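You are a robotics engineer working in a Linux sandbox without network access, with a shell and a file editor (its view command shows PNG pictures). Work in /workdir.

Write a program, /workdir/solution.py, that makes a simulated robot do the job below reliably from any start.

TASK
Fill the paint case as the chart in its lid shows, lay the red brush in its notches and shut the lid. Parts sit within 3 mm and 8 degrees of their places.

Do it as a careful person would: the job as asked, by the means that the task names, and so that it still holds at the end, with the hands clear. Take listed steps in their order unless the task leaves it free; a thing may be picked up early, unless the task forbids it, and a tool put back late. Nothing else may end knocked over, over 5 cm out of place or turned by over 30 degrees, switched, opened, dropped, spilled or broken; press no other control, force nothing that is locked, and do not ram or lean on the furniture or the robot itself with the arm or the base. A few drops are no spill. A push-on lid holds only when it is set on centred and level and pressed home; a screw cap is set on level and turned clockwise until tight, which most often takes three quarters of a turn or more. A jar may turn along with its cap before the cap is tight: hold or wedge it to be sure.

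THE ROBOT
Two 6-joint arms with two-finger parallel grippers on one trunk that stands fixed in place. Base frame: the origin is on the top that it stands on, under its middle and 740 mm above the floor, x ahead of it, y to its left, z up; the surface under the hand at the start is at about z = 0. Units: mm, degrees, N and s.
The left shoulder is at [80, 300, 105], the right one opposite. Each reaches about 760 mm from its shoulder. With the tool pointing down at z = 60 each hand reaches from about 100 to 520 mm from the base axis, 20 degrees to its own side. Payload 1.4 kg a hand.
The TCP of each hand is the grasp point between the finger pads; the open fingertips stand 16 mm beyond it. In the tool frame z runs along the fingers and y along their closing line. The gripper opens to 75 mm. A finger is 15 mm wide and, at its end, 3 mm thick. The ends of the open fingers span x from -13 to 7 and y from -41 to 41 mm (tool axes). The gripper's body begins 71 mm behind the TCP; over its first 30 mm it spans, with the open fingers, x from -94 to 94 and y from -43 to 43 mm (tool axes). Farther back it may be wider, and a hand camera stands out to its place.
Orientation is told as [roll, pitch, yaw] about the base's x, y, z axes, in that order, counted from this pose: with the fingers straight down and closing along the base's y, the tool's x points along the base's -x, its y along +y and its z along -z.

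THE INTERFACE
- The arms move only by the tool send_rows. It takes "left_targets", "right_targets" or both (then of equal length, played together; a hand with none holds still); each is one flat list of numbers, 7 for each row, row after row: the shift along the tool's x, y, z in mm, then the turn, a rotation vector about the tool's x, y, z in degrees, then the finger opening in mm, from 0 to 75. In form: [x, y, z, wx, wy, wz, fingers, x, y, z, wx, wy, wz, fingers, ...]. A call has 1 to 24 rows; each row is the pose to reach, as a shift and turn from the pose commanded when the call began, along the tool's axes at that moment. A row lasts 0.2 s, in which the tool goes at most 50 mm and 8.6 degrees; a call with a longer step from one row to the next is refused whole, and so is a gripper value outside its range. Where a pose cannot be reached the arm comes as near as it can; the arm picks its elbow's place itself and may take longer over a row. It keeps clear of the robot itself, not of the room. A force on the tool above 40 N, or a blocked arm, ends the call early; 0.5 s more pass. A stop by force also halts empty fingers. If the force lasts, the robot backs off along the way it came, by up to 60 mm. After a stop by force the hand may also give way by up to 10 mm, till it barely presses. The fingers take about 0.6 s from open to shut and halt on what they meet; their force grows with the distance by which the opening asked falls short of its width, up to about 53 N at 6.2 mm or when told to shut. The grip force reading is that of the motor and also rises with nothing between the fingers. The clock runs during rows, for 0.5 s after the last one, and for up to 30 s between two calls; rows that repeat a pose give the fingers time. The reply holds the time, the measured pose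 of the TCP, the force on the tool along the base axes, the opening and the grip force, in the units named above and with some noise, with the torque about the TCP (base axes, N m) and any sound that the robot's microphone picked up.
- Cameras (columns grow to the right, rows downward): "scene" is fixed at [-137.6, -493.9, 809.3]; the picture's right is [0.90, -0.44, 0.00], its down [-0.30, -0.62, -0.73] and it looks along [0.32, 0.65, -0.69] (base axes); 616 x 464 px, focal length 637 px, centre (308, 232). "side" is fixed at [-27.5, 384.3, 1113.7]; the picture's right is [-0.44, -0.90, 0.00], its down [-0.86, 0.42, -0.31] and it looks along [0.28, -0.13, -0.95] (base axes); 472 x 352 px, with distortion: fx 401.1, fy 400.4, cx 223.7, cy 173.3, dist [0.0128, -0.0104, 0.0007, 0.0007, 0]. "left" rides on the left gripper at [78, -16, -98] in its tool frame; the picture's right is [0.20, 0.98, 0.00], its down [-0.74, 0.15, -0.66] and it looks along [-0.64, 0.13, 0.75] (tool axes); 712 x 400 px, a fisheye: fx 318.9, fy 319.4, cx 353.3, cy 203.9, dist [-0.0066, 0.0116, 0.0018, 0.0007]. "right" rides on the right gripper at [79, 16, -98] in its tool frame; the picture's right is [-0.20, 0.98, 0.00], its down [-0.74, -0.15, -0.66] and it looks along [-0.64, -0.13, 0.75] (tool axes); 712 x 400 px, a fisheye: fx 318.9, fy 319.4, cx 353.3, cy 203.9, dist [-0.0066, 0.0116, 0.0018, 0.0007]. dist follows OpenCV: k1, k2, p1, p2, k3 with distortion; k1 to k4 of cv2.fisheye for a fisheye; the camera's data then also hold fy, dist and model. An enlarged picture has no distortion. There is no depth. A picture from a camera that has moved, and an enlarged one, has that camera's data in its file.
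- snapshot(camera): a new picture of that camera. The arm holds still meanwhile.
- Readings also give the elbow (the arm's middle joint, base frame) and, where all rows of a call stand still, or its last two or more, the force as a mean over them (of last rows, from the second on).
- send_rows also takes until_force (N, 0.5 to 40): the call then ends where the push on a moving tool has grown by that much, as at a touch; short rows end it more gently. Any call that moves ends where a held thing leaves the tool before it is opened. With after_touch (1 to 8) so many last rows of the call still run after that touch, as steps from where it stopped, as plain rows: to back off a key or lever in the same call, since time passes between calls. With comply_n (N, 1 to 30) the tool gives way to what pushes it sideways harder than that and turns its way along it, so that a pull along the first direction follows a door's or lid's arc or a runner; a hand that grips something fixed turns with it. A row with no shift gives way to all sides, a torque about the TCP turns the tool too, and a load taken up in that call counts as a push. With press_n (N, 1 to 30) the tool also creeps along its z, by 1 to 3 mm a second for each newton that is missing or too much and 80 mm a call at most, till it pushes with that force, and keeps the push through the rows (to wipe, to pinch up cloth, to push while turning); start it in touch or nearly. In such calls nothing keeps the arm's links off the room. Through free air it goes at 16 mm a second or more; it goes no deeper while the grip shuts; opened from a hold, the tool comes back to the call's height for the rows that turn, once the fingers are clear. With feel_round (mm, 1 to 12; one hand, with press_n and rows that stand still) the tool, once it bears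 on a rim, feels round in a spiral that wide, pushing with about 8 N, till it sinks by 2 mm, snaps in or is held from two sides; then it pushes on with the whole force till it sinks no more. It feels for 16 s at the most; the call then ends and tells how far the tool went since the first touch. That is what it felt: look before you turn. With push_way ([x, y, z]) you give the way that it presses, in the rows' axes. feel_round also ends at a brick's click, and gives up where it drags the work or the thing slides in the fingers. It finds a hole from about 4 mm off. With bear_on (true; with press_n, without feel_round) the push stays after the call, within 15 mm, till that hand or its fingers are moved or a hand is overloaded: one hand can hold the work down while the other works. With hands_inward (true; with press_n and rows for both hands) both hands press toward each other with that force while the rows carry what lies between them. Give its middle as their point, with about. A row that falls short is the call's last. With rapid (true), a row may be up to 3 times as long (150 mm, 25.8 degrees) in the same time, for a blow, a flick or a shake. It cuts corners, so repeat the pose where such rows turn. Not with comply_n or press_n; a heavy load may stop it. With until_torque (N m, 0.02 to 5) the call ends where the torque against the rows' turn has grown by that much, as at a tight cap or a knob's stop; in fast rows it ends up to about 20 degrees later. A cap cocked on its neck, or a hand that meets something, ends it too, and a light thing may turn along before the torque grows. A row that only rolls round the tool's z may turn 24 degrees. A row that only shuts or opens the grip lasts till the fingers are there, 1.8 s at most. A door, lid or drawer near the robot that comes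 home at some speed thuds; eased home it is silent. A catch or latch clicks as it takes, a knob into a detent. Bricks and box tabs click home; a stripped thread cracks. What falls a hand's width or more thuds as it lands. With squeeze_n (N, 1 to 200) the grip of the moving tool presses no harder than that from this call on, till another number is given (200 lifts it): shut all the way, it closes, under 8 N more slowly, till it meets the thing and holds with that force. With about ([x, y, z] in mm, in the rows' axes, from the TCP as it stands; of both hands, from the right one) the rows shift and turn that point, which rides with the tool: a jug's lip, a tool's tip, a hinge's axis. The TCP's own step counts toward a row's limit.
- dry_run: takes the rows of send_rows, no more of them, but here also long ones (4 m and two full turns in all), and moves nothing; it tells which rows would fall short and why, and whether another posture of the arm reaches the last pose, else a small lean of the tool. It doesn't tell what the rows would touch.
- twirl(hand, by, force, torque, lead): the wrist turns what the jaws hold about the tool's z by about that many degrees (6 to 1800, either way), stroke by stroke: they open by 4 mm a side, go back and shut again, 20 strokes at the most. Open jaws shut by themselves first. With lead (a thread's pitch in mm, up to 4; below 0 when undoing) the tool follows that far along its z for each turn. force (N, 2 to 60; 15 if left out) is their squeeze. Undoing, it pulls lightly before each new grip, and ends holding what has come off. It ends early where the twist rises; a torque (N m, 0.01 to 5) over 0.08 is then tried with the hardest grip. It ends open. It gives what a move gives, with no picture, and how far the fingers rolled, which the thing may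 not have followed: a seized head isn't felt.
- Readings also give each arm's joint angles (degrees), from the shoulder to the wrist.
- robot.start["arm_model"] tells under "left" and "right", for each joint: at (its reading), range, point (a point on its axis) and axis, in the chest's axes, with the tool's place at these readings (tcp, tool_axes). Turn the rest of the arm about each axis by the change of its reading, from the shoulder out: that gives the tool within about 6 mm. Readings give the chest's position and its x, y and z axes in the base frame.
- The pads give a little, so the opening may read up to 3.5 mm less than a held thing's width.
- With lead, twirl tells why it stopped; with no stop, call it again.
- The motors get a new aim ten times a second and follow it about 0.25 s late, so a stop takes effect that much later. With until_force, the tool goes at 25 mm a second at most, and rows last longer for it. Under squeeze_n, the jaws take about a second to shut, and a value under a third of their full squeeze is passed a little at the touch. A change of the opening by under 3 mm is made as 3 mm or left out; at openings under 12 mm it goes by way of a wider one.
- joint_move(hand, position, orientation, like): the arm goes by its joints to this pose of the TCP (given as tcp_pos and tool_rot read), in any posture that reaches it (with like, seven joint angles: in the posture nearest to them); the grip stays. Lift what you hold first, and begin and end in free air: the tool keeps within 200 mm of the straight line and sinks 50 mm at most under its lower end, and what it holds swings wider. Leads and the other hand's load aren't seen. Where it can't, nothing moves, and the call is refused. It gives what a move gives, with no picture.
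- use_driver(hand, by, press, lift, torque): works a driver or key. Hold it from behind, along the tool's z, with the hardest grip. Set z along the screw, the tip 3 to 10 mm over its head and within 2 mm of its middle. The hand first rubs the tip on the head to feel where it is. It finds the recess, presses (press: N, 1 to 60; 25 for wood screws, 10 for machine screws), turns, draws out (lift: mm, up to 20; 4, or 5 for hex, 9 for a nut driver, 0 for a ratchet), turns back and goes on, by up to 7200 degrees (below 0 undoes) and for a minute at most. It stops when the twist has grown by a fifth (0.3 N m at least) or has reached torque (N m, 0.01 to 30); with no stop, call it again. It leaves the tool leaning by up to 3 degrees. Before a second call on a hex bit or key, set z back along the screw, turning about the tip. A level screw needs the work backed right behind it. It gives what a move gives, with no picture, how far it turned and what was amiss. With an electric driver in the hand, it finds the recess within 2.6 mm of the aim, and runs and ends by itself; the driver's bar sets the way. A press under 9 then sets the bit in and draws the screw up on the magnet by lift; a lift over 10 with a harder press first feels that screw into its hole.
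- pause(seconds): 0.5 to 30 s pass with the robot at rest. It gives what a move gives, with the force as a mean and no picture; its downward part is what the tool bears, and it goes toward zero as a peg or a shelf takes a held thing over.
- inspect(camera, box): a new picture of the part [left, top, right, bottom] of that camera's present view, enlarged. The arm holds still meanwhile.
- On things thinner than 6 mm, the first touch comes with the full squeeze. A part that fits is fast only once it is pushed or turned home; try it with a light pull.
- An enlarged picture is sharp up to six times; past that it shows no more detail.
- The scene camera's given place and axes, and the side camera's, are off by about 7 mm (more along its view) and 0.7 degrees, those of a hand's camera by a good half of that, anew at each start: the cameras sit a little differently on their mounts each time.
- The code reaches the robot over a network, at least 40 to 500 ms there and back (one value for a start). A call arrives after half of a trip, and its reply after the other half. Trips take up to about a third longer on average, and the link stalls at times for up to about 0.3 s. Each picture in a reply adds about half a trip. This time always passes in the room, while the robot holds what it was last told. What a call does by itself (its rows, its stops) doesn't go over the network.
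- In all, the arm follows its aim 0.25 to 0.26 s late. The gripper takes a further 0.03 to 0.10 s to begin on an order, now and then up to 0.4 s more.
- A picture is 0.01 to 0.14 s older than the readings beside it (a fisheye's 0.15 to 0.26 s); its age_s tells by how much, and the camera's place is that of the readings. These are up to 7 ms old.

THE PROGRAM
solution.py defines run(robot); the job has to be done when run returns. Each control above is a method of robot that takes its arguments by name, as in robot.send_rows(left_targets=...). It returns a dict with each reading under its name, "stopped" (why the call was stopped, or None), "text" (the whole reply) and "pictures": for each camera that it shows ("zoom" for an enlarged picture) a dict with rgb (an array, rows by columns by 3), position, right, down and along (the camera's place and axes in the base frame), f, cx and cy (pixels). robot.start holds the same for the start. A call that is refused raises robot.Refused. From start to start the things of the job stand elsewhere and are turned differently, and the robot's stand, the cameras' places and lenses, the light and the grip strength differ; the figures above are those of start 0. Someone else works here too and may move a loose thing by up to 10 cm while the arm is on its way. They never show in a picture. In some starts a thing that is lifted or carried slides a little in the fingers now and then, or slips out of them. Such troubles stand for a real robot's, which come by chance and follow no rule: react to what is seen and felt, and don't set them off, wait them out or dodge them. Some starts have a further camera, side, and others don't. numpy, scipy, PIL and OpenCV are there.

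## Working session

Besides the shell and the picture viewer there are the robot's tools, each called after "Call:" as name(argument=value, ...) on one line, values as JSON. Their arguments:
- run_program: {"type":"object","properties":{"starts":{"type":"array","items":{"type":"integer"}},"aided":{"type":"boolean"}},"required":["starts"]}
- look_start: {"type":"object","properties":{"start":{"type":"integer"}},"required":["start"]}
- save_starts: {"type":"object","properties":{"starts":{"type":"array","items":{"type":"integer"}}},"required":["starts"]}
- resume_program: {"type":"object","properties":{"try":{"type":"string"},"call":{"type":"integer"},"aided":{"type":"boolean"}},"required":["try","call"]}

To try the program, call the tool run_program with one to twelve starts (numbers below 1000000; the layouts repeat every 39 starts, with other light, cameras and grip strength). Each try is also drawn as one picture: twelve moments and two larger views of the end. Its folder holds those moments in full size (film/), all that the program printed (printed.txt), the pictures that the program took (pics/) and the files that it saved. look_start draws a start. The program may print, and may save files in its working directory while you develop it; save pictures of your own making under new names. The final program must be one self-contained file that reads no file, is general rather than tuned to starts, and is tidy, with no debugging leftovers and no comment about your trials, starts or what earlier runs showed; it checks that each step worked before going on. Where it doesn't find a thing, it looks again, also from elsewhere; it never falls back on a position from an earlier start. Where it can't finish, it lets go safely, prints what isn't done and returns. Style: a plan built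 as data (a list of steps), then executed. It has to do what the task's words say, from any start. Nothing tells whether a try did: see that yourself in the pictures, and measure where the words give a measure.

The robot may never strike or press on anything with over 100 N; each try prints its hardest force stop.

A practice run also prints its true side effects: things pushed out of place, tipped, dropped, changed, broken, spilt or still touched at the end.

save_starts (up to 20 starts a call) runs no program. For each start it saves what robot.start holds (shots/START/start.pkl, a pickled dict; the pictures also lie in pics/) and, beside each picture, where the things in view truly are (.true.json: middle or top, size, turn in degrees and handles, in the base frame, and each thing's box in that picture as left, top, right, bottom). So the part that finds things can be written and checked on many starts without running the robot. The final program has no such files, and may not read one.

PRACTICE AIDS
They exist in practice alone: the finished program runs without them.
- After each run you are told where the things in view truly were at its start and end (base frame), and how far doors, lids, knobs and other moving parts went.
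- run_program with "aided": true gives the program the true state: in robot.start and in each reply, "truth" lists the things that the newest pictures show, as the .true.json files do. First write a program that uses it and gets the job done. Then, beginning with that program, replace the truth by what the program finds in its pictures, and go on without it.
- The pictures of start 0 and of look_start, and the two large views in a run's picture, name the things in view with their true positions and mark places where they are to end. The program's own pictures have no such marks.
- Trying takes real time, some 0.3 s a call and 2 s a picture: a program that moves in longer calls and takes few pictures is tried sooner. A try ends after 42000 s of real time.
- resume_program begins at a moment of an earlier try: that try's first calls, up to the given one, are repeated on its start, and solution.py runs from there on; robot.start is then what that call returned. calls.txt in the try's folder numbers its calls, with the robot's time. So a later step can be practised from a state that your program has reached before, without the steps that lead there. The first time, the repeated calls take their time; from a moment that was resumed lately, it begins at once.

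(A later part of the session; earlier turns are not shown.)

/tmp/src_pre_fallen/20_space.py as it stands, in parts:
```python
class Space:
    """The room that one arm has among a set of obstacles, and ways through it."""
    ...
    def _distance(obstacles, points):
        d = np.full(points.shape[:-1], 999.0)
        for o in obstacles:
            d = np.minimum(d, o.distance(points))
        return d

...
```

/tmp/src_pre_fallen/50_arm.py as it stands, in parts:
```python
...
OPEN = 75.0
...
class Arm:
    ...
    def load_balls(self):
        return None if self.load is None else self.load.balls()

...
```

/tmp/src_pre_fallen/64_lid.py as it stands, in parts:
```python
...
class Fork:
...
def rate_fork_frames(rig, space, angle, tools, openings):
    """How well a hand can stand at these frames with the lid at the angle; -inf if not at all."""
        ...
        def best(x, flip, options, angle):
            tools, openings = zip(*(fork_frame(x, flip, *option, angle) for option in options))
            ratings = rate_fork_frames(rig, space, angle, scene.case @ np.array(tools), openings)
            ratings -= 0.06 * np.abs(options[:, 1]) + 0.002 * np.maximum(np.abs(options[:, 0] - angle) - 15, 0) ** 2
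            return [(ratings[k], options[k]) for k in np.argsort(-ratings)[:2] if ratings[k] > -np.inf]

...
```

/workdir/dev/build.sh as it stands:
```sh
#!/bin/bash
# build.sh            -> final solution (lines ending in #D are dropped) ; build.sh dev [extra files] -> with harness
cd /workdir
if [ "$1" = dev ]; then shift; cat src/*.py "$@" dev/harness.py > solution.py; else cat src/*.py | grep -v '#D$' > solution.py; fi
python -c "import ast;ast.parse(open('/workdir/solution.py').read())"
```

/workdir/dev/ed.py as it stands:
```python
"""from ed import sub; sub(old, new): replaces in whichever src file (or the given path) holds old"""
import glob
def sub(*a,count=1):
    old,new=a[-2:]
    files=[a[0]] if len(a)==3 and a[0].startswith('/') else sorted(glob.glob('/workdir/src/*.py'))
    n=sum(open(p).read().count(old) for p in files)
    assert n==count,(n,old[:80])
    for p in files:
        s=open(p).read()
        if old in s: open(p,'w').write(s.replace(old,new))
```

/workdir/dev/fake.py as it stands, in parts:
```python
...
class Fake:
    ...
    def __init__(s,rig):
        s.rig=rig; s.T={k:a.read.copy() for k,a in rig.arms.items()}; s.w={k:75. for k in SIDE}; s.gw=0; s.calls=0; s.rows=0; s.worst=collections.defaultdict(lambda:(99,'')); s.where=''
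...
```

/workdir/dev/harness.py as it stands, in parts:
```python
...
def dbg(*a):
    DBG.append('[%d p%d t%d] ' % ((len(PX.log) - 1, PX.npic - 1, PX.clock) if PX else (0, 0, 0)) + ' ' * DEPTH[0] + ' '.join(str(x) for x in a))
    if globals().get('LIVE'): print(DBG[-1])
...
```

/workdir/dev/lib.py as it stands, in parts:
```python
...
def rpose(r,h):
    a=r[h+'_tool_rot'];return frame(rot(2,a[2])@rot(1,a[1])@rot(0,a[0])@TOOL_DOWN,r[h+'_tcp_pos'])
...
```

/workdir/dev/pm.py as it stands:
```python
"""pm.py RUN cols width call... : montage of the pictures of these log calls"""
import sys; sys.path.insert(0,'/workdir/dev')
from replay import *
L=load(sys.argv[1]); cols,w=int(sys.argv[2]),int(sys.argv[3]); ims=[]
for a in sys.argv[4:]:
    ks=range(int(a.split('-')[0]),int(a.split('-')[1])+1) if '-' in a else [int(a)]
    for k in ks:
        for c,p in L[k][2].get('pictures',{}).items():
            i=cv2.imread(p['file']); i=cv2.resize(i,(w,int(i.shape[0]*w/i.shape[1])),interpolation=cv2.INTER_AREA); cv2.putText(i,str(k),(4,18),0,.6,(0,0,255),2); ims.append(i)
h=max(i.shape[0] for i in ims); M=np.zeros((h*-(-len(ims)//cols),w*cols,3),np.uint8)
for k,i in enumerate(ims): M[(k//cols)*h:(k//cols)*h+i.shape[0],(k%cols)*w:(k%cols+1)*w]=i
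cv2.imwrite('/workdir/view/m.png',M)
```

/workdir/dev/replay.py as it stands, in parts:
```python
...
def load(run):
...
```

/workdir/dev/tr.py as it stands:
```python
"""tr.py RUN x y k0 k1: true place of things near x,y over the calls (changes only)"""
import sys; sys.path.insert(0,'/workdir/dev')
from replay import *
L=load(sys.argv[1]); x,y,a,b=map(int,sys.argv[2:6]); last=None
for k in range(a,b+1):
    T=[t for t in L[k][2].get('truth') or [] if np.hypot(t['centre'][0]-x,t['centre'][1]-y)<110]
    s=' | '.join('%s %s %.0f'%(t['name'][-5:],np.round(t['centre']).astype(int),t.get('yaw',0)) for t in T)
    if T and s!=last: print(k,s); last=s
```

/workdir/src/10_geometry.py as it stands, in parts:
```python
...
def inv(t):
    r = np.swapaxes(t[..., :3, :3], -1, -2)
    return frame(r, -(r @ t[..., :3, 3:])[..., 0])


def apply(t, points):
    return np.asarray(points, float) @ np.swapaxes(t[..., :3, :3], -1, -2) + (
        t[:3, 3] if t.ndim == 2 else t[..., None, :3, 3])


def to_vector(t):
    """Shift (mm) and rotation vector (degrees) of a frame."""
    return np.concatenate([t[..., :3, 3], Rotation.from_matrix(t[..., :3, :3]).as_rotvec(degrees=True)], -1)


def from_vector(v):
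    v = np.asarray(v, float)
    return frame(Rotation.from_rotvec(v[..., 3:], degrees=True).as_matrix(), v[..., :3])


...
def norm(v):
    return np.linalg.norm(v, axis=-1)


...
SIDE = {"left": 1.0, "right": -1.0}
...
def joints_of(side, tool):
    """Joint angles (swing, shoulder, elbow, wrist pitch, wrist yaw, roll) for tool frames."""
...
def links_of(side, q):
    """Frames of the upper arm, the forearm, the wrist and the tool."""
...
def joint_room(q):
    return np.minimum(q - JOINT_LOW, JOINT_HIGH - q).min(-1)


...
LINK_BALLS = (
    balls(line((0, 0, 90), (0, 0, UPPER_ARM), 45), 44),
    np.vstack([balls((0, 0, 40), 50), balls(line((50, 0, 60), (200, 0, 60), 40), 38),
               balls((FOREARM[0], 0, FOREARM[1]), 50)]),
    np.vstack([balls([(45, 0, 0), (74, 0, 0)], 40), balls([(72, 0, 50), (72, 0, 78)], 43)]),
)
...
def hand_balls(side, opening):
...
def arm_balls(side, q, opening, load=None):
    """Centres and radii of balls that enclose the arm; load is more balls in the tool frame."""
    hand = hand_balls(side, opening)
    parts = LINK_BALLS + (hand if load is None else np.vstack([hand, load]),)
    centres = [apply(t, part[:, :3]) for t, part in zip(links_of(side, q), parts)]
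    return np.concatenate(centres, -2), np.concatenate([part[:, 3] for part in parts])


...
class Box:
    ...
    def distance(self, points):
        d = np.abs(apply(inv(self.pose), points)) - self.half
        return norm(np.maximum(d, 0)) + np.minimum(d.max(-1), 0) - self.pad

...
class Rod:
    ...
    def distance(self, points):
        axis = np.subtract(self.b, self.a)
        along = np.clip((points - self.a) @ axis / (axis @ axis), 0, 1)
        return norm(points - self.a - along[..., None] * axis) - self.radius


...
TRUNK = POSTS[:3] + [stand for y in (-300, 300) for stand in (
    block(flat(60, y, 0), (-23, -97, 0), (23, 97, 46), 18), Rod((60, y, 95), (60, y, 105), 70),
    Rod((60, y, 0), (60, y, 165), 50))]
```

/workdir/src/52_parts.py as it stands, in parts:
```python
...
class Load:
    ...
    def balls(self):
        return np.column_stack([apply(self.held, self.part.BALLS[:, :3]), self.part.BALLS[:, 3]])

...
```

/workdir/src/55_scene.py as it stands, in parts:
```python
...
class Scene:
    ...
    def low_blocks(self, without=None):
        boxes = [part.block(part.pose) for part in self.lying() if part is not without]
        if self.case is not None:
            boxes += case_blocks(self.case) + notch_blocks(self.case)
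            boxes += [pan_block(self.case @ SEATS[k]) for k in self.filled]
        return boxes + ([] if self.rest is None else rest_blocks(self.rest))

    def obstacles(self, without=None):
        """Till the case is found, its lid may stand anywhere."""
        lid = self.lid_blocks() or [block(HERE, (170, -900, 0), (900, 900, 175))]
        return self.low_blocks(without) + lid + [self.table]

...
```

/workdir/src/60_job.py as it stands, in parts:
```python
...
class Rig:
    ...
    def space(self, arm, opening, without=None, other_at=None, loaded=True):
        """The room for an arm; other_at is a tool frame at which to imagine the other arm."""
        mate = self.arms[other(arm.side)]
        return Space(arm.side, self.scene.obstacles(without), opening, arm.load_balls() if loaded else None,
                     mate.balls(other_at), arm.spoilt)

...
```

```bash
cd /workdir; cat > dev/t28.py <<'EOF'
"""lag between integrated command and reading: t28.py RUN..."""
from lib import *
from replay import load
for run in sys.argv[1:]:
    L=load(run); S={s:rpose(L[0][2],s) for s in SIDE}; rows=[]; last={s:(0,0) for s in SIDE}
    for k,(n,kw,r) in enumerate(L):
        for s in SIDE:
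            if s+'_targets' in kw:
                R=np.reshape(kw[s+'_targets'],(-1,7)); S[s]=S[s]@from_vector(R[-1,:6]); T=rpose(r,s); e=to_vector(inv(T)@S[s]); d,a=norm(e[:3]),norm(e[3:]); rows.append((d,a))
                if (d>13 or a>4) and (abs(d-last[s][0])>4 or abs(a-last[s][1])>2): print(run,k,s,'%.0f mm %.1f deg'%(d,a),T[:3,3].round(0),S[s][:3,3].round(0),joints_of(s,S[s]).round(0),np.array(r[s+'_joint angles']).round(0),r['stopped'])
                last[s]=d,a
                if d>25 or r['stopped']: S[s]=T
    print(run,np.percentile(rows,(50,90,99,100),0).T.round(1))
EOF
cd dev; python t28.py 22_42 22_39 22_63 26_40; python -c "
import pickle;d=pickle.load(open('/workdir/shots/0/start.pkl','rb'));m=d['arm_model']['right'];print([j['range'] for j in (m['joints'] if isinstance(m,dict) and 'joints' in m else m)])"; grep -n "joint_room\|Space(" ../src/*.py | cut -c1-190
```

```text
22_42 [[ 1.9  4.3  7.8 10.1]
 [ 0.4  0.9  1.6  2. ]]
22_39 [[ 1.8  5.  12.8 17.3]
 [ 0.5  1.2  3.1  4.1]]
22_63 [[2.1 3.5 5.1 6.5]
 [0.5 0.8 1.2 1.5]]
26_40 31 right 56 mm 77.9 deg [ 91. -50. 148.] [134. -84. 142.] [ 84. -13. 113.  74.  -3. -72.] [76. 12.  0. 88. 88. 78. -5.] None
26_40 160 right 6 mm 32.0 deg [ 153. -318.   90.] [ 148. -322.   88.] [-38.  -8. 131.  86.   1.  49.] [-25.  -4.   0. 127.  85.  90.  29.] None
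26_40 162 right 14 mm 31.4 deg [ 154. -312.   48.] [ 148. -323.   44.] [-39.  -3. 138.  74.   1.  48.] [-24.   0.   0. 134.  74.  89.  31.] None
26_40 164 right 9 mm 31.3 deg [ 154. -304.   79.] [ 155. -312.   76.] [-23.  -3. 130.  81.   1.  31.] [-10.  -4.   0. 129.  81.  89.  13.] None
26_40 168 right 13 mm 31.1 deg [ 154. -312.   48.] [ 147. -323.   44.] [-38.  -3. 138.  74.   1.  48.] [-24.   1.   0. 134.  74.  89.  31.] None
26_40 170 right 9 mm 31.4 deg [ 154. -304.   79.] [ 154. -312.   76.] [-24.  -3. 130.  81.   1.  31.] [-10.  -3.   0. 129.  81.  89.  13.] None
26_40 174 right 16 mm 31.4 deg [ 158. -318.   46.] [ 147. -330.   43.] [-33. -10. 139.  73.  -4.  54.] [-20.  -8.   0. 136.  71.  93.  34.] None
26_40 176 right 10 mm 31.3 deg [ 161. -310.   78.] [ 158. -318.   74.] [-21. -10. 131.  79.  -3.  34.] [ -9. -12.   0. 131.  77.  92.  14.] None
26_40 178 right 6 mm 32.3 deg [ 153. -319.   89.] [ 149. -322.   88.] [-38.  -8. 131.  86.   2.  49.] [-25.  -4.   0. 128.  85.  90.  29.] None
26_40 180 right 14 mm 31.5 deg [ 155. -312.   48.] [ 148. -323.   44.] [-38.  -3. 137.  74.   1.  48.] [-23.   1.   0. 134.  74.  89.  31.] None
26_40 182 right 9 mm 31.2 deg [ 156. -304.   79.] [ 155. -312.   76.] [-23.  -2. 130.  81.   1.  31.] [ -9.  -3.   0. 129.  81.  89.  13.] None
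26_40 186 right 16 mm 31.6 deg [ 158. -315.   48.] [ 148. -327.   44.] [-54.  -1. 139.  72.  12.  28.] [-36.   8.   0. 133.  75.  78.  13.] None
26_40 188 right 10 mm 31.4 deg [ 159. -305.   80.] [ 158. -315.   77.] [-36.   4. 129.  82.  12.  13.] [-20.   8.   0. 126.  84.  79.  -4.] None
26_40 190 right 6 mm 32.1 deg [ 152. -314.   90.] [ 148. -319.   88.] [-38.  -8. 131.  86.   2.  50.] [-24.  -4.   0. 128.  85.  89.  30.] None
26_40 192 right 14 mm 31.2 deg [ 155. -312.   48.] [ 148. -323.   44.] [-38.  -3. 137.  74.   1.  48.] [-23.   1.   0. 134.  74.  89.  31.] None
26_40 194 right 9 mm 31.3 deg [ 155. -303.   79.] [ 155. -312.   76.] [-23.  -2. 130.  81.   1.  31.] [ -9.  -3.   0. 129.  81.  89.  13.] None
26_40 196 right 47 mm 31.2 deg [ 237. -355.  131.] [ 209. -393.  129.] [-30. -17. 118.  73.  -2.   2.] [-20. -16.   0. 116.  73.  82. -17.] None
26_40 [[ 2.8 10.4 46.3 55.6]
 [ 0.6 31.4 32.3 77.9]]
../src/10_geometry.py:200:def joint_room(q):
../src/20_space.py:19:        reached = joint_room(q) > 1.5
../src/60_job.py:28:        return Space(arm.side, self.scene.obstacles(without), opening, arm.load_balls() if loaded else None,
../src/60_job.py:49:        space = Space(arm.side, self.scene.obstacles(), OPEN)
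../src/60_job.py:114:            options = options[joint_room(joints_of(arm.side, space.tools(options))) > 6]
../src/62_carry.py:21:    room = joint_room(joints_of(space.side, stops)).min(0)
../src/62_carry.py:127:    room = np.minimum(rig.space(arm, opening, without).gaps(tools), 2 * joint_room(joints_of(arm.side, tools)))
../src/62_carry.py:287:        room = min(self.rig.space(arm, arm.width, loaded=False).gaps(tool)[0], joint_room(joints_of(arm.side, tool)))
../src/64_lid.py:67:    room = joint_room(joints_of(space.side, tools))
../src/64_lid.py:71:        gaps[k] = min(gaps[k], 8 + Space(space.side, lid_shell(rig.scene.case, angle), openings[k]).gaps(tools[k])[0])
../src/64_lid.py:83:        space = Space(side, scene.low_blocks() + [scene.table], OPEN, None, mate.balls(rig.berth(mate)))
../src/70_survey.py:17:        space = Space(arm.side, [], OPEN)Traceback (most recent call last):
  File "<string>", line 2, in <module>
    import pickle;d=pickle.load(open('/workdir/shots/0/start.pkl','rb'));m=d['arm_model']['right'];print([j['range'] for j in (m['joints'] if isinstance(m,dict) and 'joints' in m else m)])
                                                                                                          ~^^^^^^^^^
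TypeError: string indices must be integers, not 'str'
```

```bash
cd /workdir/dev; python - <<'EOF'
from lib import *
d=pickle.load(open('/workdir/shots/0/start.pkl','rb'));m=d['arm_model']['right']
print({k:v['range'] for k,v in m['joints'].items()} if isinstance(m.get('joints'),dict) else m)
from replay import load
for run,ks in (('26_40',(31,160)),):
    L=load(run); S={s:rpose(L[0][2],s) for s in SIDE}
    for k,(n,kw,r) in enumerate(L[:161]):
        for s in SIDE:
            if s+'_targets' in kw:
                R=np.reshape(kw[s+'_targets'],(-1,7)); P=S[s]@from_vector(R[:,:6]); S[s]=P[-1]; T=rpose(r,s)
                if k in ks:
                    j=np.argmin(norm(to_vector(inv(T)@P))); print(k,j,len(P)); print(np.c_[P[:,:3,3],joints_of(s,P)][max(j-2,0):j+4].round(1))
                if norm(T[:3,3]-S[s][:3,3])>25: S[s]=T
mx=np.array([r[s+'_joint angles'] for run in ('22_42','22_39','22_63','26_40','20_6','20_9','23_42','25_63') for n,kw,r in load(run) for s in SIDE if s+'_joint angles' in r]); print(mx.min(0),mx.max(0))
EOF
```

```text
{'at': [0.22, 24.86, 0.0, 72.78, 82.02, 89.72, 0.49], 'range': [[-148.0, 173.0], [-88.0, 118.0], [0.0, 0.0], [2.0, 175.0], [-88.0, 88.0], [2.0, 178.0], [-118.0, 118.0]], 'point': [[60.0, -300.0, -40.9], [80.0, -299.9, 0.0], [80.0, -299.9, 0.0], [191.0, -299.5, 239.6], [441.8, -298.5, 266.5], [481.7, -298.4, 192.7], [442.4, -298.3, 157.2]], 'axis': [[0.0, 0.0, 1.0], [-0.0039, 1.0, 0.0], [0.0, 0.0, 0.0], [-0.0039, 1.0, 0.0], [-0.0039, 1.0, 0.0], [-1.0, -0.0039, -0.0058], [0.0058, 0.0049, -1.0]], 'slides': [False, False, False, False, False, False, False], 'tcp': [399.2, -297.5, 25.9], 'tool_axes': [[-1.0, 0.0047, -0.0058], [0.0046, 1.0, 0.0049], [0.0058, 0.0049, -1.0]]}
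31 11 24
[[ 81.6 -43.1 150.4  72.6  10.7  90.8  85.   17.7   7.6]
 [ 85.8 -45.7 150.4  73.9  11.9  88.9  86.9  15.3   2.3]
 [ 89.9 -48.4 150.4  75.2  12.6  87.7  88.2  12.9  -2.8]
 [ 94.1 -51.2 150.3  76.6  12.8  87.1  89.   10.5  -7.8]
 [ 98.1 -54.  150.1  78.   12.5  87.3  89.3   8.2 -12.7]
 [102.2 -56.8 149.8  79.3  11.6  88.1  89.    5.9 -17.7]]
160 7 14
[[ 150.6 -321.8   82.4  -19.2   -1.3  127.7   82.9   -1.7   18.7]
 [ 150.2 -321.7   83.1  -22.    -2.2  128.    83.1   -1.2   22.9]
 [ 149.8 -321.7   83.8  -24.8   -3.2  128.4   83.4   -0.7   27.1]
 [ 149.5 -321.7   84.6  -27.5   -4.1  128.8   83.7   -0.3   31.4]
 [ 149.2 -321.7   85.3  -30.2   -5.   129.2   84.1    0.1   35.8]
 [ 148.9 -321.7   86.   -32.8   -6.   129.7   84.5    0.5   40.1]]
[ -74.   -48.1    0.    17.9    5.9   35.8 -110.3] [130.8  70.    0.  153.2  87.7 141.8 114.9]
```

```bash
cd /workdir/dev; cat > /tmp/t.py <<'EOF'
import sys; sys.path.insert(0,'/workdir/dev')
from lib import *
from replay import load
def gaps(s,P,w):
    c,r=arm_balls(s,joints_of(s,P),w); n0=len(LINK_BALLS[0]); n=sum(map(len,LINK_BALLS)); nf=n0+len(LINK_BALLS[1])
    up=links_of(s,joints_of(s,P))[0]; loc=apply(inv(up),c[...,n:,:]) if P.ndim==2 else (c[:,n:]-up[:,None,:3,3])@up[:,:3,:3]
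    g=Rod((0,0,0),(0,0,264),0).distance(loc)-r[n:]
    t=np.min([b.distance(c[:,nf-1:])-r[nf-1:] for b in TRUNK],(0,2))
    return g.min(-1),g.argmin(-1),t,loc[np.arange(len(loc)),g.argmin(-1)]
for run in ('22_42','22_39','22_63','26_40','20_6','20_9','23_42','25_63'):
    L=load(run); S={s:rpose(L[0][2],s) for s in SIDE}; best=[]
    for k,(n,kw,r) in enumerate(L[:161 if run=='26_40' else None]):
        for s in SIDE:
            if s+'_targets' in kw:
                R=np.reshape(kw[s+'_targets'],(-1,7)); P=S[s]@from_vector(R[:,:6]); S[s]=P[-1]; T=rpose(r,s)
                g,i,t,loc=gaps(s,P,R[-1,6])
                if k==160 and run=='26_40': print(np.c_[g,i,t,loc].round(0))
                else: best.append((round(g.min()),k,i[g.argmin()],loc[g.argmin()].round(0).tolist()))
                if norm(T[:3,3]-S[s][:3,3])>25 or r['stopped']: S[s]=T
    print(run,sorted(best)[:3])
print(len(hand_balls('left',50)))
EOF
python /tmp/t.py
```

```text
22_42 [(61, 344, np.int64(50), [47.0, -1.0, -39.0]), (64, 348, np.int64(122), [67.0, 14.0, -40.0]), (65, 346, np.int64(122), [60.0, 16.0, -49.0])]
22_39 [(58, 183, np.int64(134), [79.0, -7.0, 45.0]), (58, 184, np.int64(134), [79.0, -9.0, 40.0]), (59, 181, np.int64(134), [79.0, -8.0, 54.0])]
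22_63 [(64, 376, np.int64(134), [84.0, 7.0, 115.0]), (69, 750, np.int64(134), [90.0, 4.0, 106.0]), (69, 997, np.int64(134), [87.0, 21.0, 71.0])]
[[ 32. 134.  14.  52.   9. 111.]
 [ 35. 134.  15.  53.  19. 110.]
 [ 40. 134.  16.  54.  28. 109.]
 [ 46. 134.  13.  55.  37. 107.]
 [ 53. 134.  10.  57.  47. 106.]
 [ 61. 134.   7.  60.  56. 104.]
 [ 60.  68.   5.  55.  -3. -22.]
 [ 57.  68.   3.  53.   2. -22.]
 [ 55.  68.   1.  50.   8. -21.]
 [ 54.  68.  -1.  48.  13. -21.]
 [ 53.  68.  -2.  45.  18. -20.]
 [ 52.  68.  -2.  42.  24. -20.]
 [ 53.  68.  -3.  40.  29. -19.]
 [ 53.  68.  -3.  40.  29. -19.]]
26_40 [(25, 156, np.int64(134), [46.0, -3.0, 83.0]), (26, 158, np.int64(134), [47.0, -2.0, 90.0]), (37, 154, np.int64(134), [57.0, -10.0, 124.0])]
20_6 [(54, 66, np.int64(134), [74.0, -13.0, 75.0]), (59, 52, np.int64(100), [53.0, 16.0, -21.0]), (60, 54, np.int64(107), [53.0, 16.0, -24.0])]
20_9 [(59, 200, np.int64(107), [54.0, 4.0, -24.0]), (63, 202, np.int64(107), [55.0, 6.0, -30.0]), (65, 504, np.int64(122), [70.0, 14.0, -37.0])]
23_42 [(63, 33, np.int64(134), [79.0, 29.0, 40.0]), (67, 28, np.int64(100), [61.0, -1.0, -28.0]), (71, 30, np.int64(107), [66.0, -3.0, -26.0])]
25_63 [(43, 107, np.int64(134), [64.0, 6.0, 89.0]), (44, 109, np.int64(134), [64.0, 6.0, 83.0]), (44, 111, np.int64(134), [65.0, 3.0, 88.0])]
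135
```

```bash
cd /workdir; cat > /tmp/e6.py <<'EOF'
import sys; sys.path.insert(0,'/workdir/dev')
from ed import sub
sub('''    def __init__(self, side, obstacles, opening, load=None, other=None, spoilt=()):
        self.side, self.opening, self.load, self.other, self.spoilt = side, opening, load, other, spoilt
''','''    def __init__(self, arm, obstacles, opening, load=None, other=None):
        self.side, self.offsets, self.spoilt = arm.side, arm.offsets, arm.spoilt
        self.opening, self.load, self.other = opening, load, other
''')
sub('''    def gaps(self, tools):
        """Clearance (mm, 30 at most) for each tool frame; -99 where the joints don't reach."""
        tools = np.asarray(tools).reshape(-1, 4, 4)
        q = joints_of(self.side, tools)
        reached = joint_room(q) > 1.5
''','''    def room(self, tools):
        """How many degrees the joints' readings keep from their limits."""
        return joint_room(joints_of(self.side, tools) - self.offsets)

    def gaps(self, tools):
        """Clearance (mm, 30 at most) for each tool frame; -99 where the joints don't reach."""
        tools = np.asarray(tools).reshape(-1, 4, 4)
        q = joints_of(self.side, tools)
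        reached = joint_room(q - self.offsets) > 1.5
''')
sub('''        gap[:, outer:] = np.minimum(gap[:, outer:], self._distance(TRUNK, centres[:, outer:]) - radii[:, outer:])
''','''        to_trunk = self._distance(TRUNK, centres[:, outer:])
        close = (to_trunk - radii[:, outer:]).min(-1) < 30
        as_read = arm_balls(self.side, q[reached][close] - self.offsets, self.opening, self.load)[0]
        to_trunk[close] = np.minimum(to_trunk[close], self._distance(TRUNK, as_read[:, outer:]) - 3)
        gap[:, outer:] = np.minimum(gap[:, outer:], to_trunk - radii[:, outer:])
''')
sub('''        return Space(arm.side, self.scene.obstacles(without), opening, arm.load_balls() if loaded else None,
                     mate.balls(other_at), arm.spoilt)''','''        return Space(arm, self.scene.obstacles(without), opening, arm.load_balls() if loaded else None,
                     mate.balls(other_at))''')
sub("Space(arm.side, self.scene.obstacles(), OPEN)","Space(arm, self.scene.obstacles(), OPEN)")
sub("options[joint_room(joints_of(arm.side, space.tools(options))) > 6]","options[space.room(space.tools(options)) > 6]")
sub("room = joint_room(joints_of(space.side, stops)).min(0)","room = space.room(stops).min(0)")
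sub('''    room = np.minimum(rig.space(arm, opening, without).gaps(tools), 2 * joint_room(joints_of(arm.side, tools)))
''','''    space = rig.space(arm, opening, without)
    room = np.minimum(space.gaps(tools), 2 * space.room(tools))
''')
sub('''        room = min(self.rig.space(arm, arm.width, loaded=False).gaps(tool)[0], joint_room(joints_of(arm.side, tool)))
        return min(room, 5) + 0.8''','''        space = self.rig.space(arm, arm.width, loaded=False)
        return min(space.gaps(tool)[0], space.room(tool), 5) + 0.8''')
sub("def rate_fork_frames(rig, space, angle, tools, openings):","def rate_fork_frames(rig, arm, space, angle, tools, openings):")
sub("rate_fork_frames(rig, space, angle,","rate_fork_frames(rig, arm, space, angle,",count=2)
sub("room = joint_room(joints_of(space.side, tools))","room = space.room(tools)")
sub("Space(space.side, lid_shell","Space(arm, lid_shell")
sub("Space(side, scene.low_blocks()","Space(arm, scene.low_blocks()")
sub("Space(arm.side, [], OPEN)","Space(arm, [], OPEN)")
sub('''            astray = norm(self.read[:3, 3] - part[-1, :3, 3]) > 25
''','''            lag = to_vector(inv(self.read) @ part[-1])
            astray = norm(lag[:3]) > 25 or norm(lag[3:]) > 8
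''')
EOF
python /tmp/e6.py; dev/build.sh dev dev/exp_sab.py; cd dev; export OMP_NUM_THREADS=1 OPENBLAS_NUM_THREADS=1; timeout 560 python fake.py 1 > /tmp/a.txt 2>&1 & python fake.py 0;  wait; cut -c1-250 /tmp/a.txt; cd ..;  f(){ awk -F'[][ ]' -v A=$2 -v B=$3 '{k=$2+0} (k>=A&&k<=B)' runs/$1/dbg.txt|grep '^\['|cut -c1-150; }; f 026_start40 136 160
```

```text
0 OK 45s 212 via*2; lid(l 90 -4) {'lid': (-1.0, 'brush[319   0]:move/pick/put_aside/fetch'), 'z': (-1.0, 'pan[248  35]:move/lower/set_down/put_aside')}
1 OK 52s 231 lid(l 90 55); via*2; lid(l 104 -4) {'z': (-1.0, 'pan[ 293 -192]:move/lower/set_down/put_aside')}
[136 p58 t315]    pic fixed case ('0.88', (9, 0)) pans 10 as 10 chart 12 brush (15, 2) 
[137 p59 t315]    pic fixed case None pans 10 as 10 chart 12 brush (15, 2) 
[138 p60 t315]    pic fixed case ('0.87', (9, 0)) pans 10 as 10 chart 12 brush (15, 2) 
[139 p61 t315]    pic fixed case None pans 10 as 10 chart 12 brush (15, 2) 
[140 p62 t315]    pic fixed case None pans 10 as 10 chart 12 brush (15, 2) 
[141 p63 t315]    pic fixed case None pans 10 as 10 chart 12 brush (15, 2) 
[142 p64 t315]    pic fixed case None pans 10 as 10 chart 12 brush (15, 2) 
[143 p65 t315]    pic fixed case None pans 10 as 10 chart 12 brush (15, 2) 
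[144 p66 t315]    pic fixed case None pans 10 as 10 chart 12 brush (15, 2) 
[145 p67 t315]    pic fixed case None pans 10 as 10 chart 12 brush (15, 2) 
[146 p68 t315]    pic fixed case None pans 9 as 9 chart 12 brush (15, 2) 
[147 p69 t315]    pic fixed case None pans 9 as 9 chart 12 brush (15, 2) 
[148 p70 t315]    pic fixed case None pans 9 as 9 chart 12 brush (15, 2) 
[149 p71 t315]    pic fixed case None pans 9 as 9 chart 12 brush (15, 2) 
[150 p72 t315]    pic fixed case None pans 9 as 9 chart 12 brush (15, 2) 
[150 p72 t315]   view
[152 p73 t342]    pic left case ('0.71', (12, 1)) pans 10 as 10 chart 12 brush (15, 2) [ 1.4  0.9 -0.3  0.8  0.8  0.2]
[152 p73 t342]    = left
[152 p73 t342]  move_aside pan(163 -334 0 y7 t0) = Move(58.0 right w36 (5 0 23 y180 t30) ->(203 -263 0 y-98 t0))
[152 p73 t342]  put_aside pan(163 -334 0 y7 t0) Move(58.0 right w36 (5 0 23 y180 t30) ->(203 -263 0 y-98 t0))
[152 p73 t342]   pick pan(163 -334 0 y7 t0) Move(58.0 right w36 (5 0 23 y180 t30) ->(203 -263 0 y-98 t0))
[152 p73 t342]    travel left (225 395 130 y-150 t10) 
[153 p73 t350]    travel right (168 -333 83 y-173 t30) 52.0 
[155 p74 t352]    pic right case ('0.80', (10, 1)) pans 10 as 10 chart 12 brush (15, 2) [ 0.5 -0.1 -0.3 -2.8  2.1 -1.7]
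[157 p75 t355]    !! TypeError can't multiply sequence by non-int of type 'numpy.bool'
[157 p75 t355]  !!CRASH Traceback (most recent call last):
[157 p75 t355]  steady left 
[157 p75 t355]  steady right
[159 p76 t358]   pic right case ('0.80', (10, 1)) pans 10 as 10 chart 12 brush (15, 2) [ 0.5 -0.2 -0.2 -2.9  2.1 -1.7]
[159 p76 t358]  look_where_it_fell 
[159 p76 t358] attempt fill well 1 of the back row
[159 p76 t358]  is_in_after_all 0 = False
[159 p76 t358]  look_where_it_fell 
[159 p76 t358]  move_aside pan(157 -321 0 y7 t0) = Move(55.7 right w24 (3 -3 23 y84 t25) ->(191 -187 0 y159 t0)) (4s cpu)
[159 p76 t358]  put_aside pan(157 -321 0 y7 t0) Move(55.7 right w24 (3 -3 23 y84 t25) ->(191 -187 0 y159 t0))
[159 p76 t358]   pick pan(157 -321 0 y7 t0) Move(55.7 right w24 (3 -3 23 y84 t25) ->(191 -187 0 y159 t0))
[159 p76 t358]    travel right (161 -324 83 y92 t25) 34.0 
```

Call:
run_program(starts=[40], aided=true)

```text
start 40: the program ran to its end; ended at 2712 s after 1077 calls; force stops 0; side effects: none; picture: runs/027_start40/film.png
truly, at the start (base frame, mm): paint case middle [400.0, -42.0, 9.0], turned -178.0 degrees; paint pan middle [182.0, -235.0, 8.0], turned 7.0 degrees; paint pan middle [293.0, -192.0, 8.0], turned -52.0 degrees; paint pan middle [199.0, 85.0, 8.0], turned -19.0 degrees; paint pan middle [527.0, -381.0, 8.0], turned 87.0 degrees; paint pan middle [292.0, 364.0, 8.0], turned -22.0 degrees; paint pan middle [370.0, 220.0, 8.0], turned 38.0 degrees; paint pan middle [187.0, 182.0, 8.0], turned -179.0 degrees; paint pan middle [497.0, -289.0, 8.0], turned 39.0 degrees; paint pan middle [507.0, -207.0, 8.0], turned -28.0 degrees; paint pan middle [316.0, -282.0, 8.0], turned -24.0 degrees; paint pan middle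 [287.0, 154.0, 8.0], turned 31.0 degrees; paint pan middle [337.0, 286.0, 8.0], turned -172.0 degrees; watercolour brush middle [422.0, -267.0, 18.0], turned -103.0 degrees; brush rest middle [422.0, -267.0, 10.0], turned -103.0 degrees; paint case lid middle [404.0, -165.0, 84.0], turned to 112.0 degrees (shut 0.0, open 112.0)
truly, at the end (base frame, mm): paint case middle [399.0, -41.0, 9.0], turned -178.0 degrees; paint pan middle [488.0, -79.0, 14.0], turned 2.0 degrees; paint pan middle [453.0, -80.0, 14.0], turned 2.0 degrees; paint pan middle [418.0, -81.0, 14.0], turned 1.0 degrees; paint pan middle [527.0, -381.0, 12.0], turned 86.0 degrees; paint pan middle [292.0, 364.0, 8.0], turned -22.0 degrees; paint pan middle [370.0, 220.0, 8.0], turned 38.0 degrees; paint pan middle [187.0, 182.0, 8.0], turned -179.0 degrees; paint pan middle [497.0, -289.0, 8.0], turned 39.0 degrees; paint pan middle [202.0, -343.0, 8.0], turned 78.0 degrees; paint pan middle [316.0, -282.0, 8.0], turned -24.0 degrees; paint pan middle [287.0, 154.0, 8.0], turned 31.0 degrees; paint pan middle [337.0, 286.0, 8.0], turned -172.0 degrees; watercolour brush middle [422.0, -267.0, 18.0], turned -103.0 degrees; brush rest middle [422.0, -267.0, 10.0], turned -103.0 degrees; paint case lid middle [403.0, -165.0, 84.0], turned to 112.0 degrees (shut 0.0, open 112.0)
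truly, parts that move: paint case lid turns from 0 (shut) to 112 (open) degrees: 112 at the start, 29.4 to 112 on the way, 112 at the end
fill well 1 of the back row: the pan left the left hand
fill well 1 of the back row: the pan was not where it had been
fill well 1 of the back row: the pan was not where it had been
fill well 1 of the back row: the pan was not where it had been
fill well 1 of the back row: the pan was not where it had been
fill well 1 of the back row: the pan was not where it had been
fill well 1 of the back row: the pan was not where it had been
fill well 1 of the back row: the pan was not where it had been
fill well 3 of the back row: the pan left the right hand
fill well 3 of the back row: the pan was not where it had been
fill well 3 of the back row: the pan was not where it had been
fill well 3 of the back row: the pan was not where it had been
fill well 3 of the back row: the pan was not where it had been
fill well 3 of the back row: the pan was not where it had been
fill well 3 of the back row: the pan was not where it had been
fill well 4 of the back row: the fingers did not close on the pan
fill well 4 of the back row: the pan was not where it had been
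fill well 4 of the back row: the pan was not where it had been
fill well 4 of the back row: the pan was not where it had been
fill well 4 of the back row: the pan was not where it had been
fill well 4 of the back row: the pan was not where it had been
fill well 4 of the back row: the pan was not where it had been
fill well 4 of the back row: it is not found, or no hand can take it
fill well 4 of the back row: it is not found, or no hand can take it
fill well 4 of the back row: it is not found, or no hand can take it
fill well 4 of the back row: it is not found, or no hand can take it
Not done: fill well 4 of the back row; fill well 5 of the back row; fill well 6 of the back row; fill well 1 of the front row; fill well 2 of the front row; fill well 3 of the front row; fill well 4 of the front row; fill well 5 of the front row; fill well 6 of the front row; lay the brush in its notches; shut the lid
calls 1078 pics 432 clock 2711.5 real 2601 robot 1743
```

```bash
cd /workdir; cat > dev/f.sh <<'EOF'
#!/bin/bash
# f.sh RUN k0 k1 [width]: dbg lines without the pic lines' tails
awk -F'[][ ]' -v A=$2 -v B=$3 '{k=$2+0} (k>=A&&k<=B)' /workdir/runs/$1*/dbg.txt|grep '^\['|grep -vE '= (left|right)$|steady (left|right) *$| travel |pic fixed'|sed -E 's/ chart 12 brush.*//; s/ p[0-9]+ t[0-9]+\]/]/'|cut -c1-${4:-140}
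EOF
chmod +x dev/f.sh; grep -nE '!!|SOUND' runs/027_start40/dbg.txt | cut -c1-110 | head -50
```

```text
127:[120 p51 t282]    !!SABOTAGE end (500 -69 38 y3 t0)
128:[122 p51 t288]    !! Setback the pan left the left hand
143:[128 p55 t304]    !! Setback the pan does not sit in its well
151:[135 p58 t327]   !! Moved the pan was not where it had been
169:[147 p66 t360]   !! Moved the pan was not where it had been
186:[155 p71 t389]    !! Moved the pan was not where it had been
202:[164 p76 t427]    !! Moved the pan was not where it had been
217:[170 p80 t448]    !! Setback the pan does not sit in its well
229:[180 p85 t482]   !! Moved the pan was not where it had been
248:[193 p93 t520]   !! Moved the pan was not where it had been
265:[201 p98 t541]   !! Moved the pan was not where it had been
280:[207 p102 t561]    !! Setback the pan does not sit in its well
340:[274 p128 t713]    !!SABOTAGE mid (313 39 35 y171 t1)
341:[276 p128 t718]    !! Setback the pan left the right hand
357:[286 p133 t747]   !! Moved the pan was not where it had been
375:[298 p141 t784]   !! Moved the pan was not where it had been
396:[309 p149 t818]   !! Moved the pan was not where it had been
410:[316 p153 t843]   !! Moved the pan was not where it had been
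429:[326 p160 t873]   !! Moved the pan was not where it had been
445:[332 p164 t895]    !! Moved the pan was not where it had been
485:[369 p179 t983]    !! Setback the fingers did not close on the pan
498:[375 p182 t998]    !! Moved the pan was not where it had been
519:[388 p190 t1024]    !! Moved the pan was not where it had been
541:[402 p200 t1059]    !! Moved the pan was not where it had been
560:[413 p208 t1081]    !! Moved the pan was not where it had been
584:[429 p218 t1122]    !! Moved the pan was not where it had been
607:[443 p228 t1154]    !! Moved the pan was not where it had been
```

```bash
cd /workdir; dev/f.sh 027 120 156; echo ....; dev/f.sh 027 274 299; echo ....; dev/f.sh 027 360 390; python dev/tr.py 27_40 488 -79 120 210 | cut -c1-120 | uniq -f1 | head -20
```

```text
[120]    !!SABOTAGE end (500 -69 38 y3 t0)
[122]    !! Setback the pan left the left hand
[122]  look_where_it_fell
[122]   view 230 0.9
[124]    pic left case ('0.97', (15, 1)) pans 11 as 11
[125]   fallen? 0.94 (503 -68 6 y26 t2) (502 -68 11 y26 t2)
[125] attempt fill well 1 of the back row
[125]  is_in_after_all 0
[125]   view 160 0.9
[127]    pic left case ('0.75', (15, 1)) pans 12 as 12
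[127]   confirm_seat left pan(502 -68 11 y27 t2) 0
[128]    lodged 0 [-0.1 -0.6  0.3 -0.6 13.5  0.2]
[128]    !! Setback the pan does not sit in its well
[128]   = False
[128]  look_where_it_fell 
[128]  pick pan(497 -64 6 y-176 t13) Move(19.6 right w36 (5 -0 26 y-0 t20) ->(497 -65 6 y-177 t0))
[131]    pic right case ('0.80', (16, 1)) pans 12 as 12
[133]   pic right case ('0.84', (15, 1)) pans 12 as 12
[135]   !! Moved the pan was not where it had been
[137]   pic right case ('0.85', (15, 1)) pans 11 as 11
[137]  look_where_it_fell
[137]   view 230 0.9
[139]    pic right case ('0.75', (14, 1)) pans 11 as 11
[141]   view 230 0.9
[143]    pic right case ('0.85', (15, 1)) pans 11 as 11
[144]   fallen? 0.99 (502 -67 13 y27 t1) (505 -69 11 y27 t1)
[144] attempt fill well 1 of the back row
[144]  is_in_after_all 0 = False
[144]  look_where_it_fell 
[144]  pick pan(505 -69 11 y27 t1) Move(13.0 right w36 (-5 0 26 y180 t20) ->(497 -65 6 y3 t0))
[146]   pic right case ('0.80', (15, 1)) pans 12 as 12
[147]   !! Moved the pan was not where it had been
[147]  look_where_it_fell
[147]   view 230 0.9
[149]    pic right case ('0.95', (15, 1)) pans 11 as 11
[150]   fallen? 0.91 (423 -14 24 y-177 t4) (423 -15 26 y-177 t4)
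[150] attempt fill well 1 of the back row
[150]  is_in_after_all 0 = False
[150]  look_where_it_fell 
[150]  move_aside pan(423 -15 26 y-177 t4) = Move(20.9 right w36 (8 0 -10 y0 t40) ->(180 -80 16 y12 t70)) (5s cpu)
[150]  put_aside pan(423 -15 26 y-177 t4) Move(20.9 right w36 (8 0 -10 y0 t40) ->(180 -80 16 y12 t70))
[150]   pick pan(423 -15 26 y-177 t4) Move(20.9 right w36 (8 0 -10 y0 t40) ->(180 -80 16 y12 t70))
[152]     pic right case ('0.76', (15, 1)) pans 12 as 12
[154]    pic right case ('0.85', (15, 1)) pans 12 as 12
[155]    !! Moved the pan was not where it had been
[155]  look_where_it_fell
[155]   view 230 0.9
....
[274]    !!SABOTAGE mid (313 39 35 y171 t1)
[276]    !! Setback the pan left the right hand
[278]   pic right case ('0.76', (15, 1)) pans 11 as 9
[278]  look_where_it_fell
[278]   view 230 0.9
[280]    pic right case None pans 11 as 9
[281]   fallen? 1.08 (332 62 7 y177 t24) (331 62 6 y177 t24)
[281] attempt fill well 3 of the back row
[281]  is_in_after_all 2 = False
[281]  look_where_it_fell 
[281]  pick pan(331 62 6 y177 t24) Move(18.7 left w36 (7 -0 24 y-0 t30) ->(426 -68 6 y-177 t0))
[285]   pic left case ('0.72', (15, 1)) pans 12 as 10
[286]   !! Moved the pan was not where it had been
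[286]  look_where_it_fell
[286]   view 230 0.9
[288]    pic left case ('0.83', (14, 1)) pans 11 as 9
[290]   view 230 0.9
[292]    pic left case ('0.68', (12, 1)) pans 11 as 9
[294]   fallen? 0.93 (334 59 8 y-6 t25) (335 58 6 y-6 t25)
[294] attempt fill well 3 of the back row
[294]  is_in_after_all 2 = False
[294]  look_where_it_fell 
[294]  pick pan(335 58 6 y-6 t25) Move(18.9 left w36 (-7 0 24 y180 t30) ->(427 -71 6 y3 t0))
[297]   pic left case ('0.71', (14, 1)) pans 12 as 10
[298]   !! Moved the pan was not where it had been
[298]  look_where_it_fell
[298]   view 230 0.9
....
[360]   confirm_seat left pan(427 -71 7 y-177 t1) 2
[361]    lodged 2 [-0.9  0.4 -0.6  0.4  0.  -0.5]
[361] attempt fill well 4 of the back row
[361]  is_in_after_all 3 = False
[361]  look_where_it_fell 
[361]  move_aside pan(540 -367 0 y86 t0) = Move(49.6 right w24 (-3 -4 24 y84 t25) ->(190 -440 0 y6 t0)) (3s cpu)
[361]  put_aside pan(540 -367 0 y86 t0) Move(49.6 right w24 (-3 -4 24 y84 t25) ->(190 -440 0 y6 t0))
[361]   pick pan(540 -367 0 y86 t0) Move(49.6 right w24 (-3 -4 24 y84 t25) ->(190 -440 0 y6 t0))
[364]    pic right case None pans 11 as 9
[366]    colour [0.78 0.38 0.52] [0.94 0.46 0.57] 4.144349433247003
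[366]    close [-2.2 -0.3 -0.5  0.2 -0.1 -0.3] [ 0.8  0.1 -0.4 -2.7  2.2 -2. ]
[369]    !! Setback the fingers did not close on the pan
[371]   pic right case None pans 10 as 9
[371]  look_where_it_fell 
[371] attempt fill well 4 of the back row
[371]  is_in_after_all 3 = False
[371]  look_where_it_fell 
[371]  move_aside pan(542 -367 0 y88 t0) = Move(56.3 right w36 (-1 2 23 y180 t11) ->(155 -153 0 y6 t0)) (4s cpu)
[371]  put_aside pan(542 -367 0 y88 t0) Move(56.3 right w36 (-1 2 23 y180 t11) ->(155 -153 0 y6 t0))
[371]   pick pan(542 -367 0 y88 t0) Move(56.3 right w36 (-1 2 23 y180 t11) ->(155 -153 0 y6 t0))
[373]    pic right case None pans 10 as 9
[375]    !! Moved the pan was not where it had been
[377]   pic right case None pans 9 as 8
[377]  look_where_it_fell
[377]   view 230 0.9
[380]    pic right case None pans 9 as 8
[381]   fallen? 0.70 (532 -354 13 y11 t86) (530 -354 12 y85 t90)
[382]   view 230 0.9
[384]    pic right case None pans 9 as 8
[385]   fallen? 0.76 (541 -364 9 y85 t83) (541 -364 12 y87 t90)
[385] attempt fill well 4 of the back row
[385]  is_in_after_all 3 = False
[385]  look_where_it_fell 
[385]  move_aside pan(541 -364 12 y87 t90) = Move(-12.6 right w15 (20 8 7 y130 t90) ->(240 -252 12 y50 t90))
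[385]  put_aside pan(541 -364 12 y87 t90) Move(-12.6 right w15 (20 8 7 y130 t90) ->(240 -252 12 y50 t90))
[385]   pick pan(541 -364 12 y87 t90) Move(-12.6 right w15 (20 8 7 y130 t90) ->(240 -252 12 y50 t90))
[387]    pic right case None pans 10 as 9
[388]    !! Moved the pan was not where it had been
[388]  look_where_it_fell
[388]   view 230 0.9
[390]    pic right case None pans 9 as 8
120  case [399 -41   9] -178 | t pan [492 -83  52] 2
121  case [399 -41   9] -178 | t pan [495 -83  20] 25
```

```bash
cd /workdir/dev; python pm.py 27_40 4 390 125 128 131 135 280 286 298 365 367 371 375 388 >/dev/null; ls -la ../view/m.png
```

```text
-rw-r--r-- 1 agent agent 1732130 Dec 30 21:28 ../view/m.png
```

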